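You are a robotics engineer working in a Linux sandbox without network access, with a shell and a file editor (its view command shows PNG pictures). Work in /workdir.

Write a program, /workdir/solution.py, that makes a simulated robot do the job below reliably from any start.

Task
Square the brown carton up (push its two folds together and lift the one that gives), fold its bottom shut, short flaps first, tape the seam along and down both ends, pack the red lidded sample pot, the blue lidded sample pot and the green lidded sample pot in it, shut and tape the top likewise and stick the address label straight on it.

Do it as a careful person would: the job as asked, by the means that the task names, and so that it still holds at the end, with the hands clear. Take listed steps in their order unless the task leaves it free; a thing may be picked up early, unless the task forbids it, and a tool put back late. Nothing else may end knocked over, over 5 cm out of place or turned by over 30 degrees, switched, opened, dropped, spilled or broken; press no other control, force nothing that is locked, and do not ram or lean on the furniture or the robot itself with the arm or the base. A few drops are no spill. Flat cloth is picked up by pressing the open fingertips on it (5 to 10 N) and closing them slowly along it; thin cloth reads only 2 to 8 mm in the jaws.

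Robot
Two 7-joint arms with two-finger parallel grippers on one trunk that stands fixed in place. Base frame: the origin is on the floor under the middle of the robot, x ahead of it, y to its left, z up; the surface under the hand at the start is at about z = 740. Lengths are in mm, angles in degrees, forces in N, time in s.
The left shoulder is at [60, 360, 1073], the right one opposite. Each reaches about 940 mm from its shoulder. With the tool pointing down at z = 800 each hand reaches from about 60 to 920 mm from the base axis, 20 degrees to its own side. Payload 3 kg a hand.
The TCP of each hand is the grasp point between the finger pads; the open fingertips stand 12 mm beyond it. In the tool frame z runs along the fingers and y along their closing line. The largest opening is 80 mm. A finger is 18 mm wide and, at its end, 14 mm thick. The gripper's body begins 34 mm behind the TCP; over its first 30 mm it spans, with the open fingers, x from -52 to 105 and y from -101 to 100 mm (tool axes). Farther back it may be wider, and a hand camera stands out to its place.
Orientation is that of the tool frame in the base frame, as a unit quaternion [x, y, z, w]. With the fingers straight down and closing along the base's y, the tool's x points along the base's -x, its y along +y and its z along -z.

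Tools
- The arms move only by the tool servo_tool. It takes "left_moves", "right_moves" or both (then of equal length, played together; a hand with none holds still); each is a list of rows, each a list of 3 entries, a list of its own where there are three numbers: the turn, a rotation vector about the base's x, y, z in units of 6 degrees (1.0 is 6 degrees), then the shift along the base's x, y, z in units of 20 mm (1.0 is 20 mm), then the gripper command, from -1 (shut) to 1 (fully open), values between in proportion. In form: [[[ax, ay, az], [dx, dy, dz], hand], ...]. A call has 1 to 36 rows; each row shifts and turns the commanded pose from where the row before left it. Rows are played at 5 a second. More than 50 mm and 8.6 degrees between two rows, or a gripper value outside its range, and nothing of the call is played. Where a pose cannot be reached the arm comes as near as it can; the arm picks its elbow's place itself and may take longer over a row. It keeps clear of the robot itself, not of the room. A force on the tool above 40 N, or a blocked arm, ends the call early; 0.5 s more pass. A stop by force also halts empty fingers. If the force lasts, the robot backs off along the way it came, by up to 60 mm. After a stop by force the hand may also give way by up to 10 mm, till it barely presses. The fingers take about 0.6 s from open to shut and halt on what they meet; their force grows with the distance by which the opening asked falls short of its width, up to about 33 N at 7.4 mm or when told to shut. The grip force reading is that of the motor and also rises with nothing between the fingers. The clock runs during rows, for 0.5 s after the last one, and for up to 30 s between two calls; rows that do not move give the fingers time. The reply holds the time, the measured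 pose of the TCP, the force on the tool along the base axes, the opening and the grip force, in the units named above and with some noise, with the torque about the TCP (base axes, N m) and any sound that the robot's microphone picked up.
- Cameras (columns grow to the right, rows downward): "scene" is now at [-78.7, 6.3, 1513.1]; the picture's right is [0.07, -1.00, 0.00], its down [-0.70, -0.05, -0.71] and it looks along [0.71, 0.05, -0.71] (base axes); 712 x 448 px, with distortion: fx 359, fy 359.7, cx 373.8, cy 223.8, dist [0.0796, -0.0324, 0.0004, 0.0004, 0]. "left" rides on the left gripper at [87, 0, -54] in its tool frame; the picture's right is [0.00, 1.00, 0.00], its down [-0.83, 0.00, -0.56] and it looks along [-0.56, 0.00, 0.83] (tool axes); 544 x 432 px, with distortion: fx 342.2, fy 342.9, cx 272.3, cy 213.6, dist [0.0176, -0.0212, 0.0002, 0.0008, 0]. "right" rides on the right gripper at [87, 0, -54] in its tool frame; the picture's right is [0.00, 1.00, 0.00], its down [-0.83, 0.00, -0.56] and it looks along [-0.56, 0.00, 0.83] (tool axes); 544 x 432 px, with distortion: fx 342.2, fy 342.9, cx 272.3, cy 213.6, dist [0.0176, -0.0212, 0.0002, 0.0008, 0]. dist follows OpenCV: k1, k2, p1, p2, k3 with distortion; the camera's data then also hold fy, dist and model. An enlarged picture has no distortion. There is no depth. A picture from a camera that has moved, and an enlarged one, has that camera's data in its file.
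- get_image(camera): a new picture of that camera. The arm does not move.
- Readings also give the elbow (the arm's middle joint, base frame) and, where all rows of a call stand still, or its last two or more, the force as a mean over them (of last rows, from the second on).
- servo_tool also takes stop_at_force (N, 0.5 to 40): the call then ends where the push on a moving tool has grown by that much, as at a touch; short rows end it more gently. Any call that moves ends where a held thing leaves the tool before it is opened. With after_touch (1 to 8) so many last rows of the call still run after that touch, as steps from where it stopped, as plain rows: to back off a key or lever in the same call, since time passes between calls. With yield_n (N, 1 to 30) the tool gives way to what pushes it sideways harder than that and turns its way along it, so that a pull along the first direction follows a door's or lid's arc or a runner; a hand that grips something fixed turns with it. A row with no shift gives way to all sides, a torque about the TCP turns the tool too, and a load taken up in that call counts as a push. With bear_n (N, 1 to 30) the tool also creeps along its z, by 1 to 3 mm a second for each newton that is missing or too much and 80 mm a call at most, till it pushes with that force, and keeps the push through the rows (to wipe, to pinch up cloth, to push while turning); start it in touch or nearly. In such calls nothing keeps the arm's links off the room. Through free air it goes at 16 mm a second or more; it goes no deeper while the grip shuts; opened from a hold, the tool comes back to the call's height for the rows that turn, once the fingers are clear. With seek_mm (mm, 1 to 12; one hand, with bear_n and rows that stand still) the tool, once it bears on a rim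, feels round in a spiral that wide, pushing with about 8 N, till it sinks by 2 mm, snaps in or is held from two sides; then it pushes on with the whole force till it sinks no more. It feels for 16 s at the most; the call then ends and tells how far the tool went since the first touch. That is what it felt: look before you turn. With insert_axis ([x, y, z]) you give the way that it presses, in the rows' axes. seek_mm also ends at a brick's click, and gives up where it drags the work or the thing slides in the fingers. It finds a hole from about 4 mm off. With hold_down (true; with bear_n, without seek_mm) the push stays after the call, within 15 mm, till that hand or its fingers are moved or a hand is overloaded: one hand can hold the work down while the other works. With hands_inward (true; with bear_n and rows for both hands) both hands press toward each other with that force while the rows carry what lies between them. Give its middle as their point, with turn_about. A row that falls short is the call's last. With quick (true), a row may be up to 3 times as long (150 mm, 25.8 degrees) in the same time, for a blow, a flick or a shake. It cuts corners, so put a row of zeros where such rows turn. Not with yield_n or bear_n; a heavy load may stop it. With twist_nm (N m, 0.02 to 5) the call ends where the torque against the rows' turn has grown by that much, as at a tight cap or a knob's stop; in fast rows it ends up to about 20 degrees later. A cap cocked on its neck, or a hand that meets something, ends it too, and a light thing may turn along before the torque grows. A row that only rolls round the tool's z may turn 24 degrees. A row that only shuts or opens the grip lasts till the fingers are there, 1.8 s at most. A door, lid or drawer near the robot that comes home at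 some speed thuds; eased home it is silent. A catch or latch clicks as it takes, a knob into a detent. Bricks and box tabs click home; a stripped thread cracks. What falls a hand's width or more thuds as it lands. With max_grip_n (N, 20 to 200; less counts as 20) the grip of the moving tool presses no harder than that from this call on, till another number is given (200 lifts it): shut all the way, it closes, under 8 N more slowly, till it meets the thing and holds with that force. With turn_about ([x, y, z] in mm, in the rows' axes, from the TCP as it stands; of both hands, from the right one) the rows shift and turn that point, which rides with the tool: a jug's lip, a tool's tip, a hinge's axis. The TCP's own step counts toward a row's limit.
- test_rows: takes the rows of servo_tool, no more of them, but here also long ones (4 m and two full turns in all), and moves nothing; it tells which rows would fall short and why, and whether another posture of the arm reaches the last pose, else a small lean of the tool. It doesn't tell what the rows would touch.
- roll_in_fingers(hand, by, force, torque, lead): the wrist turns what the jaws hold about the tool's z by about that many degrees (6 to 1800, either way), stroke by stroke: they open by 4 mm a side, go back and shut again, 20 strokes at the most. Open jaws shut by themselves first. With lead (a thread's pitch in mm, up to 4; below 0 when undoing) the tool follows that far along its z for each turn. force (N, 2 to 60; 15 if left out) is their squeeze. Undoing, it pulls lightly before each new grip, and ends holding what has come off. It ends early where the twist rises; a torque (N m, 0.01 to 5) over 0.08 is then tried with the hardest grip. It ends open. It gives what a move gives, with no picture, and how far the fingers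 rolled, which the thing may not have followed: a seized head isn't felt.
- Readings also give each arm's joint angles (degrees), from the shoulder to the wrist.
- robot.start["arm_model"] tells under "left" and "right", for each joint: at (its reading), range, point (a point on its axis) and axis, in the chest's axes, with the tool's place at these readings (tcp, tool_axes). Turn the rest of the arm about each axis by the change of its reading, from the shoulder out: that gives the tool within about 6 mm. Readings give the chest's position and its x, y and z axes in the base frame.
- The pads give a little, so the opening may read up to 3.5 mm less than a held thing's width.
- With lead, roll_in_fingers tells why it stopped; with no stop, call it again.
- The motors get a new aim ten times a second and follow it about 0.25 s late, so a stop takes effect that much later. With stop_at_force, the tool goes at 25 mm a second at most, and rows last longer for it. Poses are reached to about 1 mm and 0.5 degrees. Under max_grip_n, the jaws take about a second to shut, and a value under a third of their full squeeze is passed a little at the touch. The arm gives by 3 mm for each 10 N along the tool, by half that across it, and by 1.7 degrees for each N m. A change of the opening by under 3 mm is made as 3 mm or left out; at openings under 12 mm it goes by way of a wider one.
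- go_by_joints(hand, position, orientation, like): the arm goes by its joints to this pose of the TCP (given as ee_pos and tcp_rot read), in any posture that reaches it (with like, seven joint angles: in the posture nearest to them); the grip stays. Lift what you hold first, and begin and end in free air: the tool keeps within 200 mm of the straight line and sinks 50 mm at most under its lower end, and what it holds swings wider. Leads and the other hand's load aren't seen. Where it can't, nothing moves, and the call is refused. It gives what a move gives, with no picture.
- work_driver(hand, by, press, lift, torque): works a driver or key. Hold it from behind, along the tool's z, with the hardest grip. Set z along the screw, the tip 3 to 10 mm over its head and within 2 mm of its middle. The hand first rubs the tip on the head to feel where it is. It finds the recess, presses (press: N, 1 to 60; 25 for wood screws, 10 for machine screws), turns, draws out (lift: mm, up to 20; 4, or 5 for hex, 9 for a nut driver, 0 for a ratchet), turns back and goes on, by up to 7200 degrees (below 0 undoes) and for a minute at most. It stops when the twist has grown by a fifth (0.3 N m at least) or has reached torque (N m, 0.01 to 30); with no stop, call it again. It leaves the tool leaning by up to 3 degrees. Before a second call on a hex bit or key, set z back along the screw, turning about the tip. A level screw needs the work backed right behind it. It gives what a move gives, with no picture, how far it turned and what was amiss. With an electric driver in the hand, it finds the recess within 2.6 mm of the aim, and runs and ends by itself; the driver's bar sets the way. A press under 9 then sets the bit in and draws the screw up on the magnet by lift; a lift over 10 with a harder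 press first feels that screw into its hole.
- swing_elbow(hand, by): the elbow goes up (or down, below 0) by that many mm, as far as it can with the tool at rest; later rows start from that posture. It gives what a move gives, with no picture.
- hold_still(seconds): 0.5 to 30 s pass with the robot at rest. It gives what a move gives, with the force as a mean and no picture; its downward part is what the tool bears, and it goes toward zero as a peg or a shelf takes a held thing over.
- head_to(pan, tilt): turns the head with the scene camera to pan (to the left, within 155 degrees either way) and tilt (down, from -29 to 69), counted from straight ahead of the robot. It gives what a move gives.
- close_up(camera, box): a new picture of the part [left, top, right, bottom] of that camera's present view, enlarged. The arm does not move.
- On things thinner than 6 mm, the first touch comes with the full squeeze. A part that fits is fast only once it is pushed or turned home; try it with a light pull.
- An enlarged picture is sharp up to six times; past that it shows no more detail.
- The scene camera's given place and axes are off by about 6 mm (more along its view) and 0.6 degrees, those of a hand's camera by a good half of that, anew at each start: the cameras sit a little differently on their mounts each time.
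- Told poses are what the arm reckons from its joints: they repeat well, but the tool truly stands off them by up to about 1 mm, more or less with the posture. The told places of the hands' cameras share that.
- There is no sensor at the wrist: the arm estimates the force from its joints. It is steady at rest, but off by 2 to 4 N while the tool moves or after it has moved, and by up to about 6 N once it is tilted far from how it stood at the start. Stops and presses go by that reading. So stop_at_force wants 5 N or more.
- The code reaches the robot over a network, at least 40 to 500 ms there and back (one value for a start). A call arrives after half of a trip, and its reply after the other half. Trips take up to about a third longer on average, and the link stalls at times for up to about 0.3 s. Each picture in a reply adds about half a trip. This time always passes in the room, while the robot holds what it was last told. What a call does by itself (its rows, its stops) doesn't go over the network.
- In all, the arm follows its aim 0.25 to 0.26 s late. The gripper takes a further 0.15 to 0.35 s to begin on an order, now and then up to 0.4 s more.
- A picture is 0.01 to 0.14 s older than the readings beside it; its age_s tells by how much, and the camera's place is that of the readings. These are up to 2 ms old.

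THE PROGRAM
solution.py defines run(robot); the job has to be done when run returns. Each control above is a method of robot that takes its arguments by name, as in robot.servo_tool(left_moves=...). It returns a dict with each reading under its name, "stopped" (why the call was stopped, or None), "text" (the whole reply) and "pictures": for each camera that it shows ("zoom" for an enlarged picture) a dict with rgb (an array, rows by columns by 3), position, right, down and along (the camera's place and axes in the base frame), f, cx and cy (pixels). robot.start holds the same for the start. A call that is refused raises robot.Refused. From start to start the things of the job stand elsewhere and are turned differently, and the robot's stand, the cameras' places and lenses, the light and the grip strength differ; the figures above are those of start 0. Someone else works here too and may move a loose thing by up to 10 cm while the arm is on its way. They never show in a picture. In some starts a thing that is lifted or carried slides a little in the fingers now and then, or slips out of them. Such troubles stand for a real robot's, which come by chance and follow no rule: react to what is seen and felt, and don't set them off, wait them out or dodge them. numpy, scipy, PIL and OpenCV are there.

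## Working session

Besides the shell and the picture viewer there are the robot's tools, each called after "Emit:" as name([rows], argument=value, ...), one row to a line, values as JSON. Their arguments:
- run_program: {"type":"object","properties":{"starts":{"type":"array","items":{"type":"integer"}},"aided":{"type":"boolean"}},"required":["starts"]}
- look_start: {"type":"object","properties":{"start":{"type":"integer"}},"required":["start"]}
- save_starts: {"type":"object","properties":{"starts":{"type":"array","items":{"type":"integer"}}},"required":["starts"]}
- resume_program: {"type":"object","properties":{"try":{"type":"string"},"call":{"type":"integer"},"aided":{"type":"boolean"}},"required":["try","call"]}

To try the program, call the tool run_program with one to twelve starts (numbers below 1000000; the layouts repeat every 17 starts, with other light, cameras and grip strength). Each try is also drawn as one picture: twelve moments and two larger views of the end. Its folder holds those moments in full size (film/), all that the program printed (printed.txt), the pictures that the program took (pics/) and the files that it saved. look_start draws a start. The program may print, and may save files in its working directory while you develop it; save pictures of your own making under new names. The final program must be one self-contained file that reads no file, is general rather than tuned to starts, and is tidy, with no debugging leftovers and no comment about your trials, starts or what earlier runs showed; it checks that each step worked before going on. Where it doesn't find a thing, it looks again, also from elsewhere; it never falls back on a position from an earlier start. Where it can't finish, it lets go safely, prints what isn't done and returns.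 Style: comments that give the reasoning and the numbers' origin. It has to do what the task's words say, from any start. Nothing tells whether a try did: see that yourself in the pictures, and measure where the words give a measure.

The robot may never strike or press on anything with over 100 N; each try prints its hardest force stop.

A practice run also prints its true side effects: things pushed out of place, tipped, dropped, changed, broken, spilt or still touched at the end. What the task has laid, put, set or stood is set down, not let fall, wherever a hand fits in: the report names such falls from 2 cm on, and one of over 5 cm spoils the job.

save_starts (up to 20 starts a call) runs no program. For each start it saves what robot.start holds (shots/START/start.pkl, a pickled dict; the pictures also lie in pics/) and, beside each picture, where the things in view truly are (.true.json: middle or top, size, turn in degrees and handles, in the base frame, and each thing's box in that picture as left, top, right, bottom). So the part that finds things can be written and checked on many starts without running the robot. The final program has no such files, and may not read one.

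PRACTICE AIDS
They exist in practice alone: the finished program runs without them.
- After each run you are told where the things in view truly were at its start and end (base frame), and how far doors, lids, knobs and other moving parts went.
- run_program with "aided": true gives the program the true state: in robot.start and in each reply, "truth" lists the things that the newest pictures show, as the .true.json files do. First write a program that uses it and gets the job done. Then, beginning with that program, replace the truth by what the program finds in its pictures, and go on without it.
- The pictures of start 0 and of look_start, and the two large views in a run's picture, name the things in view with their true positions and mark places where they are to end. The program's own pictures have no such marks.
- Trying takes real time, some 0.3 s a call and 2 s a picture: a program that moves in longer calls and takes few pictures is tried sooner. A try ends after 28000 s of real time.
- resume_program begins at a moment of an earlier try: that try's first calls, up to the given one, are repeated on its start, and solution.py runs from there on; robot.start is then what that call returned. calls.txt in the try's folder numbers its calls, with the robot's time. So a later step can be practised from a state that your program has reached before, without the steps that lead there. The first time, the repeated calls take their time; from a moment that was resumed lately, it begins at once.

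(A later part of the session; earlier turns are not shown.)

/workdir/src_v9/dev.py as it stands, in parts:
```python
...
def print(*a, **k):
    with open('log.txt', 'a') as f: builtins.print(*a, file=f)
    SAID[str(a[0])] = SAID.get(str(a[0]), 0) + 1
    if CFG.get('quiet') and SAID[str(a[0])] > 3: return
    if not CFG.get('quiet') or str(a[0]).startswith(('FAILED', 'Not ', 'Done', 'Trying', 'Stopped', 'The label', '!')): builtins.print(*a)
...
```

```bash
cd /workdir && for s in 4 21 38 55 72 89 106 123 140 157 174; do for d in runs/*_start$s; do [ -f $d/printed.txt ] && { n=${d#runs/}; [ $((10#${n%%_*})) -ge 135 ] && echo "$d: $(grep -E 'Trying|Stopped|Done|STOP|SHORT' $d/printed.txt | cut -c1-200 | tr '\n' '|')"; }; done; done; grep -l "out of reach" runs/1[3-6]*/printed.txt; sed -n 520,655p src/c_job.py; sed -n 130,236p src/a_base.py
```

```text
runs/144_start4: ! SHORT 101 ('put', 27) ['ach, approached as far as the arm can: row 5 (row 5: the arm would meet the other arm; short by 17.0 mm and 0.0 degrees)'] [-1.1, 24.1, 12.1, 95.1, 3.7, 60.6, -86.9] [68.5, 3|
runs/137_start106: Done.|
runs/142_start123: Done.|
runs/151_start140: Done.|
runs/158_start157: Trying again: stopped in row 5 (left hand): the arm was blocked (arm near the other arm); the commanded pose is now the measured one.|Done.|
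runs/159_start157: 
runs/162_start174: Trying again: the tape gun is not in the hand.|Trying again: a pose was out of reach.|Done.|
runs/144_start1/printed.txt
runs/144_start2/printed.txt
runs/144_start4/printed.txt
runs/144_start5/printed.txt
runs/144_start7/printed.txt
runs/144_start9/printed.txt
runs/145_start13/printed.txt
runs/145_start15/printed.txt
runs/145_start3/printed.txt
runs/145_start6/printed.txt
runs/151_start138/printed.txt
runs/162_start174/printed.txt

    @staticmethod
    def end_pose(frame, side, length, z, gap, lean):
        """The left hand at the far end or the right one at the near end, its inner pad at that length."""
        return frame.tips((side * (length + gap / 2), 0, z), leaning(side, lean, -side * Y), gap)

    def splay(self):
        """Bends all four top flaps far outward, so that they stay out of the gripper's way. Opposite flaps
        are pushed together, which keeps the light carton in its place."""
        arms, frame = self.arms, self.top_frame()
        crease = SHORT_CREASE - LONG_CREASE

        def long(side, angle, off=0.0, up=0.0):
            y = HALF_W + 52 * sind(angle) - CARD / 2 * cosd(angle)
            z = 52 * cosd(angle) + CARD / 2 * sind(angle)
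            corner = np.interp(angle, [125, 155], [-FINGER, FINGER])
            return frame.tips((0, side * (y + off), z + up), leaning(side, 50, -side * Y), 50, x=corner)

        def short(side, length, z):
            return self.end_pose(frame, side, length, z + FINGER * sind(20), 44, 20)

        self.expected = replace(self.carton, far=-54.0, near=-54.0, left=-64.0, right=-64.0)
        arms.both(long, [(0, 60, 110), (0, 20, 70), (0, -18, 30)])
        arms.both(long, [(0, -20, 0)], step=10)
        arms.both(long, steps(0, 126, 6))
        arms.both(long, list(steps(120, 40, 10)) + [(30, 30, 50)])
        arms.both(short, [(93, 150), (93, 85)])
        arms.both(short, [(93, 36)], step=12)
        arms.both(short, [(HALF_L + 38 * sind(a) - CARD / 2 * cosd(a), crease + 38 * cosd(a) + CARD / 2 * sind(a))
                          for a in steps(0, 90, 9)])
        arms.both(short, [(139, -16)], step=5)
        arms.both(short, [(139, 0), (130, 35), (115, 130)], step=15)
        self.park()
        carton = self.look(self.expected, flaps=FLAPS)
        require(max(getattr(carton, name) for name in FLAPS) < -40, 'a top flap stayed up')

    def fold_top_ends(self):
        """Brings the short flaps up by their rims and folds them in, as deep as the pots allow."""
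        arms, frame = self.arms, self.top_frame()
        crease, start = SHORT_CREASE - LONG_CREASE, min(self.carton.far, self.carton.near, 0)

        def pose(side, length, z, lean=12):
            # The jaws open as the flap folds, which keeps the two grippers' bodies apart.
            gap = np.clip(2 * (102 - length), 0, 80)
            return self.end_pose(frame, side, length + THICK, z + FINGER * sind(lean), gap, lean)

        def rim(side, angle, off=0.0, up=0.0):
            return pose(side, HALF_L - FLAP * sind(angle) + 3 + off, crease + FLAP * cosd(angle) - 15 + up,
                        np.interp(angle, [-50, 0], [28, 15]))

        self.expected = replace(self.carton, far=69.0, near=69.0)
        arms.move(**{hand: shifted(rim(side, start, -20, 130), side * 130 * Y) for hand, side in SIDE.items()})
        arms.both(rim, [(start, -10, 90), (start, 8, 35)])
        arms.both(rim, [(start, 8)], step=15)
        arms.both(rim, steps(start, 0, 5))
        arms.both(pose, [(HALF_L - 40 * sind(a), crease + np.interp(a, [0, 45], [54, 40]) * cosd(a) + 1)
                         for a in steps(0, 88, 6)])
        arms.both(pose, [(62, crease - 27)], step=5)
        arms.both(pose, [(62, 10), (62, 110)], step=12)
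        self.park()
        carton = self.look(self.expected, flaps=('far', 'near'))
        require(min(carton.far, carton.near) > 50, 'a short flap stayed up')

    def long_flap(self, side, angle, along, off=0.0, up=0.0):
        """The pose that holds a long flap at an angle. A flap that leans out is pushed by its rim. From
        upright on, the fingertips roll on one spot of its face, since sliding would drag the carton."""
        lean = np.interp(angle, [-25, 20, 70], [0, 40, 50])
        on_rim = np.interp(angle, [-20, 0], [1, 0])
        corner = np.interp(angle + lean, [85, 95], [-FINGER, FINGER])
        reach = np.interp(angle, [-20, 0, 20], [FLAP, 56, 51 - corner])
        y = HALF_W - reach * sind(angle) + CARD / 2 * cosd(angle)
        z = reach * cosd(angle) + CARD / 2 * sind(angle) - 15 * on_rim
        return self.top_frame().tips((along, side * (y + off), z + up), leaning(side, lean, side * Y), 36, x=corner)

    def shut_together(self):
        """Folds both long flaps at once near the far end, where a short flap lies under the fingers."""
        arms, start = self.arms, min(self.carton.left, self.carton.right)

        def pose(side, angle, off=0.0, up=0.0):
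            return self.long_flap(side, angle, 62, off, up)

        arms.both(pose, [(start, 70, 130), (start, 30, 30)])
        arms.both(pose, [(start, 15 * cosd(start), 15 * sind(start))], step=15)
        arms.both(pose, steps(start, SHUT, 5))
        arms.move(right=pose(-1, SHUT, 0, -5), left=pose(1, SHUT), step=5)
        return 62

    def shut_in_turn(self):
        """The short top flaps spring half open: the right hand keeps both down till the left flap covers them."""
        arms, frame, left = self.arms, self.top_frame(), self.carton.left

        def keep(z, y=-48):
            return frame.tips((0, y, z + SHORT_CREASE - LONG_CREASE + CARD / 2), leaning(-1, 12, -Y), 80, x=FINGER)

        def flap(side, angle, off=0.0, up=0.0):
            return self.long_flap(side, angle, -30 if side > 0 else 62, off, up)

        arms.move(left=flap(1, left, 50, 190), right=keep(200, -130))
        arms.move(left=flap(1, left, 10, 40), right=keep(60))
        arms.move(left=flap(1, left, 10), right=keep(-4), step=6)
        arms.move(left=[flap(1, a) for a in steps(left, SHUT, 5)] + [flap(1, SHUT, 0, -6)])
        arms.move(right=[keep(30, -58), keep(120, -110)], step=20)
        carton = self.look(replace(self.carton, far=SHUT, near=SHUT, left=SHUT), ['right'], ['right'])
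        arms.move(right=[flap(-1, carton.right, 30, 150), flap(-1, carton.right, 10, 50)])
        arms.move(right=flap(-1, carton.right, 10), step=15)
        arms.move(right=[flap(-1, a) for a in steps(carton.right, SHUT, 5)] + [flap(-1, SHUT, 0, -5)])
        return -30

    def hold_seam(self, along):
        """The left hand leaves its flap and takes over both at the near end, which frees the right hand."""
        arms = self.arms

        def pose(y, z, gap):
            return self.top_frame().tips((-70, y, z + CARD / 2), rot(Y, -30) @ DOWN, gap, x=FINGER)

        arms.move(left=[self.long_flap(1, a, along) for a in (70, 50, 30)] + [self.long_flap(1, 20, along, 40, 70)])
        self.look(replace(self.carton, **{**ALL_SHUT, 'left': 40.0}), ['left'], ['left'])
        arms.move(left=[shifted(pose(150, 190, 80), 30 * X), pose(35, 110, 80)])
        arms.move(left=pose(35, 58, 80), step=20)
        arms.move(left=[pose(5, 38, 80), pose(0, 22, 60), pose(0, 5, 50), pose(0, -8, 50)], step=6)
        arms.move(right=self.long_flap(-1, SHUT, 62, 40, 60), step=15)
        arms.nudge('right', vec(-30, -80, 80))
        carton = self.look(replace(self.carton, **ALL_SHUT), ['right'], ['left', 'right'])
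        require(min(carton.left, carton.right) > 60, 'a long flap stayed open')     # it would spring back to 45

    def hold_side(self):
        """The left hand moves out of the gun's way, onto the left flap beside the tape."""
        arms, frame, start = self.arms, self.top_frame(), self.arms.aim['left']

        def pose(off, z):
            return frame.tips((0, 52 + off, z + CARD / 2), leaning(1, 45, Y), 80, x=FINGER)

        arms.move(left=shifted(start, 40 * Z), step=10)
        arms.move(left=[shifted(start, vec(0, 160, 80)), pose(70, 50), pose(0, 12)])
        arms.move(left=pose(0, -8), step=6)

    """Moves the hands through waypoints and keeps track of what they were last told."""

    def __init__(self, robot):
        self.robot = robot
        self.read = robot.start
        self.sounds = []
        self.aim = {hand: Pose(self.place(hand), self.attitude(hand), 80.0) for hand in SIDE}

    def place(self, hand):
        return np.array(self.read[hand + '_ee_pos'], float)

    def attitude(self, hand):
        return Rotation.from_quat(self.read[hand + '_tcp_rot']).as_matrix()

    def force(self, hand):
        return np.array(self.read[hand + '_force'], float)

    def torque(self, hand):
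        return np.array(self.read[hand + '_wrist_torque'], float)

    def gap(self, hand):
        return self.read[hand + '_finger_gap']

    def call(self, tool, **arguments):
        self.read = getattr(self.robot, tool)(**arguments)
        for line in self.read['text'].split('\n'):
            if line.startswith('heard:'):
                self.sounds += [sound.strip() for sound in line[6:].split(',')]
        return self.read

    def adopt(self, hand):
        """Takes the measured pose for the commanded one, as the robot does after a stop."""
        self.aim[hand] = Pose(self.place(hand), self.attitude(hand), self.aim[hand].gap)

    def reached(self, hand, pose, first, last):
        """How far the hand has come on a path: the value for which pose(value) is nearest to it."""
        return min(steps(first, last, 1), key=lambda value: np.linalg.norm(pose(value).p - self.place(hand)))

    def go_by_joints(self, hand, pose, like):
        """Takes the hand through free air to a pose, in the posture nearest to the given joint angles."""
        reply = self.call('go_by_joints', hand=hand, position=pose.p.tolist(), like=list(like),
                          orientation=Rotation.from_matrix(pose.R).as_quat().tolist())
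        self.aim[hand] = pose._replace(gap=self.aim[hand].gap)
        if np.linalg.norm(self.place(hand) - pose.p) > 2.5:
            self.adopt(hand)
        require(not reply['stopped'], reply['stopped'])

    def unwind(self, hand, limit):
        """Near the shoulder, the arm's first and third joints wind up against each other till one of
        them is at its end. Past the limit they are turned back, which needs free air round the hand."""
        joints = self.read[hand + '_joint angles']
        if max(abs(joints[0]), abs(joints[2])) > limit:
            self.go_by_joints(hand, self.aim[hand], [0, 0, 0, joints[3], 0, 60, joints[6]])

    def move(self, step=40, turn=8, may_stop=False, **arguments):
        """Plays left= and/or right= (a Pose or a list of them) in rows of at most step mm and turn
        degrees. Returns whether the robot stopped early, which is an error unless may_stop is set."""
        paths = {hand: arguments.pop(hand) for hand in SIDE if hand in arguments}
        paths = {hand: [path] if isinstance(path, Pose) else path for hand, path in paths.items()}
        aim, rows = dict(self.aim), {hand: [] for hand in paths}
        for index in range(max(map(len, paths.values()))):
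            goals = {}
            for hand, path in paths.items():
                given = path[index] if index < len(path) else Pose()
                goals[hand] = Pose(*(old if new is None else new for old, new in zip(aim[hand], given)))
            count = max(self._rows_needed(aim[hand], goals[hand], step, turn) for hand in paths)
            for hand in paths:
                rows[hand] += self._rows(aim[hand], goals[hand], count)
            aim.update(goals)
        for first in range(0, max(map(len, rows.values())), 36):
            batch = {hand + '_moves': rows[hand][first:first + 36] for hand in paths}
            reply = self.call('servo_tool', **batch, **arguments)
            short = 'short by' in reply['text']
            if reply['stopped'] or short:
                self.aim = aim
                for hand in SIDE if reply['stopped'] else paths:      # a stop also slackens the other hand
                    self.adopt(hand)
                if not reply['stopped']:
                    raise OutOfReach('a pose was out of reach')
                require(may_stop, reply['stopped'])
                return True
        self.aim = aim
        return False

    def both(self, pose, values, **arguments):
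        """Moves both hands through pose(side, value) for each of the values."""
        paths = {hand: [pose(side, *np.atleast_1d(value)) for value in values] for hand, side in SIDE.items()}
        return self.move(**paths, **arguments)

    def nudge(self, hand, by, **arguments):
        return self.move(**{hand: shifted(self.aim[hand], by)}, **arguments)

    @staticmethod
    def _rows_needed(start, goal, step, turn):
        angle = np.linalg.norm(turn_of(goal.R @ DOWN.T) - turn_of(start.R @ DOWN.T))
        return max(1, int(np.ceil(max(np.linalg.norm(goal.p - start.p) / step, angle / turn) - 1e-6)))

    @staticmethod
    def _rows(start, goal, count):
        # Attitudes are blended as turns away from DOWN, so the wrist always rolls through the middle
        # of its range and never the other way round into its stop.
        turns = np.linspace(turn_of(start.R @ DOWN.T), turn_of(goal.R @ DOWN.T), count + 1)
        attitudes = Rotation.from_rotvec(np.radians(turns))
        turns = np.degrees((attitudes[1:] * attitudes[:-1].inv()).as_rotvec())
        shift = (goal.p - start.p) / count
        return [[(turn / 6).tolist(), (shift / 20).tolist(), goal.gap / 40 - 1] for turn in turns]
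```

```bash
cd /workdir && python3 - <<'P'
import cv2,numpy as np
d='runs/162_start174/pics/'
n=['146_right','148_right','156_right','158_right','301_left','302_right','303_zoom','310_left','311_right','312_zoom','326_right','327_zoom']
ims=[]
for k in n:
    im=cv2.resize(cv2.imread(d+k+'.png'),(400,310)); cv2.putText(im,k,(4,18),0,.6,(0,255,255),2); ims.append(im)
cv2.imwrite('v/r174.png',np.vstack([np.hstack(ims[i:i+4]) for i in (0,4,8)]))
P
python3 - <<'P'
for d in ('162_start173','162_start177'):
    L=[l.split() for l in open('/workdir/runs/%s/calls.txt'%d)]
    print(d,' '.join('%s:%s(%.0f)'%(l[0],{'servo_tool':'s','get_image':'I','close_up':'Z','go_by_joints':'J'}.get(l[3],l[3]),float(l[1])) for l in L[232:300]))
P
```

```text
162_start173 233:s(534) 234:s(536) 235:s(538) 236:Z(538) 237:s(542) 238:s(544) 239:s(545) 240:s(546) 241:s(549) 242:s(553) 243:s(555) 244:I(555) 245:I(555) 246:Z(555) 247:I(558) 248:I(558) 249:Z(558) 250:s(563) 251:s(565) 252:s(566) 253:s(569) 254:s(573) 255:s(575) 256:s(578) 257:s(583) 258:J(585) 259:s(587) 260:I(587) 261:I(588) 262:Z(588) 263:s(596) 264:s(598) 265:s(601) 266:s(608) 267:s(610) 268:s(612) 269:I(612) 270:Z(612) 271:s(614) 272:I(614) 273:s(620) 274:s(622) 275:s(629) 276:s(631) 277:s(632) 278:I(632) 279:Z(633) 280:s(635) 281:I(635) 282:s(643) 283:s(644) 284:s(648) 285:s(650) 286:s(651) 287:s(653) 288:I(653) 289:Z(653) 290:s(655) 291:I(656) 292:s(666) 293:s(668) 294:I(668) 295:s(670) 296:I(670) 297:s(672) 298:s(674) 299:s(677) 300:s(679)
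162_start177 233:I(594) 234:s(596) 235:I(596) 236:s(599) 237:s(601) 238:s(603) 239:Z(604) 240:s(607) 241:s(609) 242:s(611) 243:s(612) 244:s(615) 245:s(619) 246:s(621) 247:I(621) 248:I(622) 249:Z(622) 250:I(624) 251:I(625) 252:Z(625) 253:s(630) 254:s(633) 255:s(634) 256:s(637) 257:s(642) 258:s(644) 259:s(647) 260:s(652) 261:J(657) 262:s(661) 263:I(661) 264:I(661) 265:Z(662) 266:s(671) 267:s(673) 268:s(676) 269:s(683) 270:s(686) 271:s(688) 272:I(688) 273:Z(688) 274:s(691) 275:I(691) 276:s(698) 277:s(699) 278:s(707) 279:s(709) 280:s(712) 281:I(712) 282:Z(712) 283:s(715) 284:I(715) 285:s(724) 286:s(725) 287:s(729) 288:s(731) 289:s(732) 290:s(734) 291:I(734) 292:Z(735) 293:s(737) 294:I(737) 295:s(749) 296:J(753) 297:s(755) 298:I(756) 299:s(758) 300:I(758)
```

View /workdir/v/r174.png

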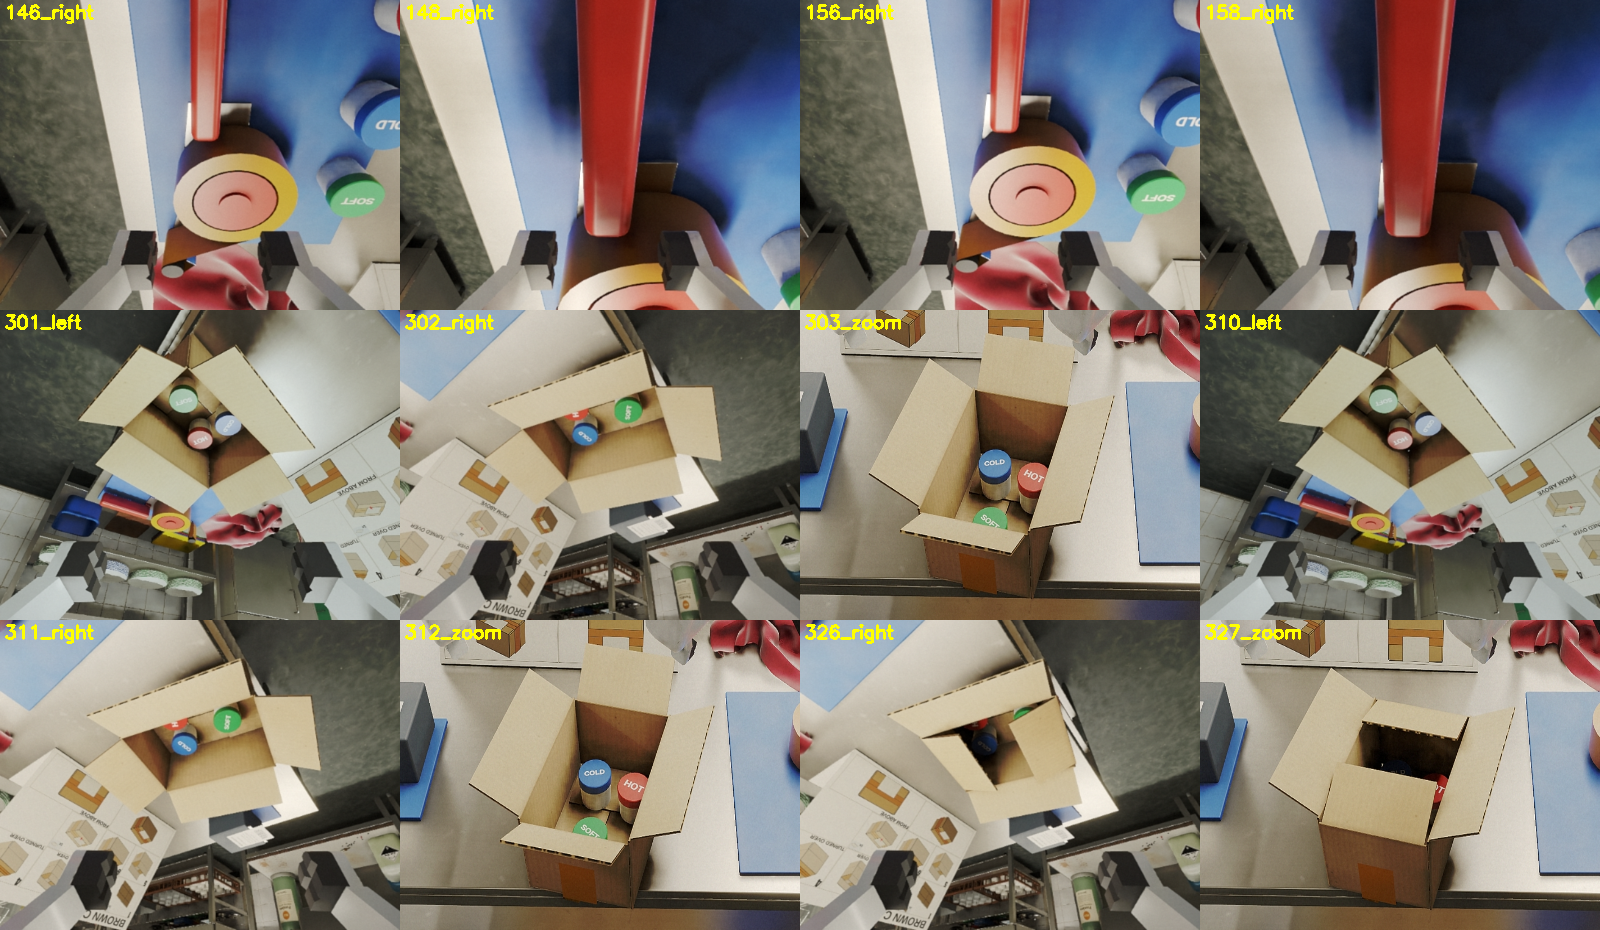

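```bash
cd /workdir && cmp solution.py solution_v9.py && cmp solution.py runs/162_start174/solution.py && cmp solution.py runs/160_start162/solution.py && echo "final file = the one tried" && python3 -m py_compile solution.py && grep -n "^import\|^from" solution.py && (grep -n -i -E "open\(|pickle|truth|imread|imwrite|np\.load|np\.save|cfg|debug|todo|start [0-9]" solution.py || echo "no file access or leftovers"); grep -c "^Done" runs/160_start*/printed.txt runs/162_start*/printed.txt | awk -F: '{s+=$2} END {print s, "of", NR}'
```

```text
final file = the one tried
5:from collections import namedtuple
6:from contextlib import suppress
7:from dataclasses import dataclass, replace
8:from functools import cached_property, lru_cache
9:from itertools import product
11:import cv2
12:import numpy as np
13:from scipy.spatial.transform import Rotation
no file access or leftovers
18 of 18
```

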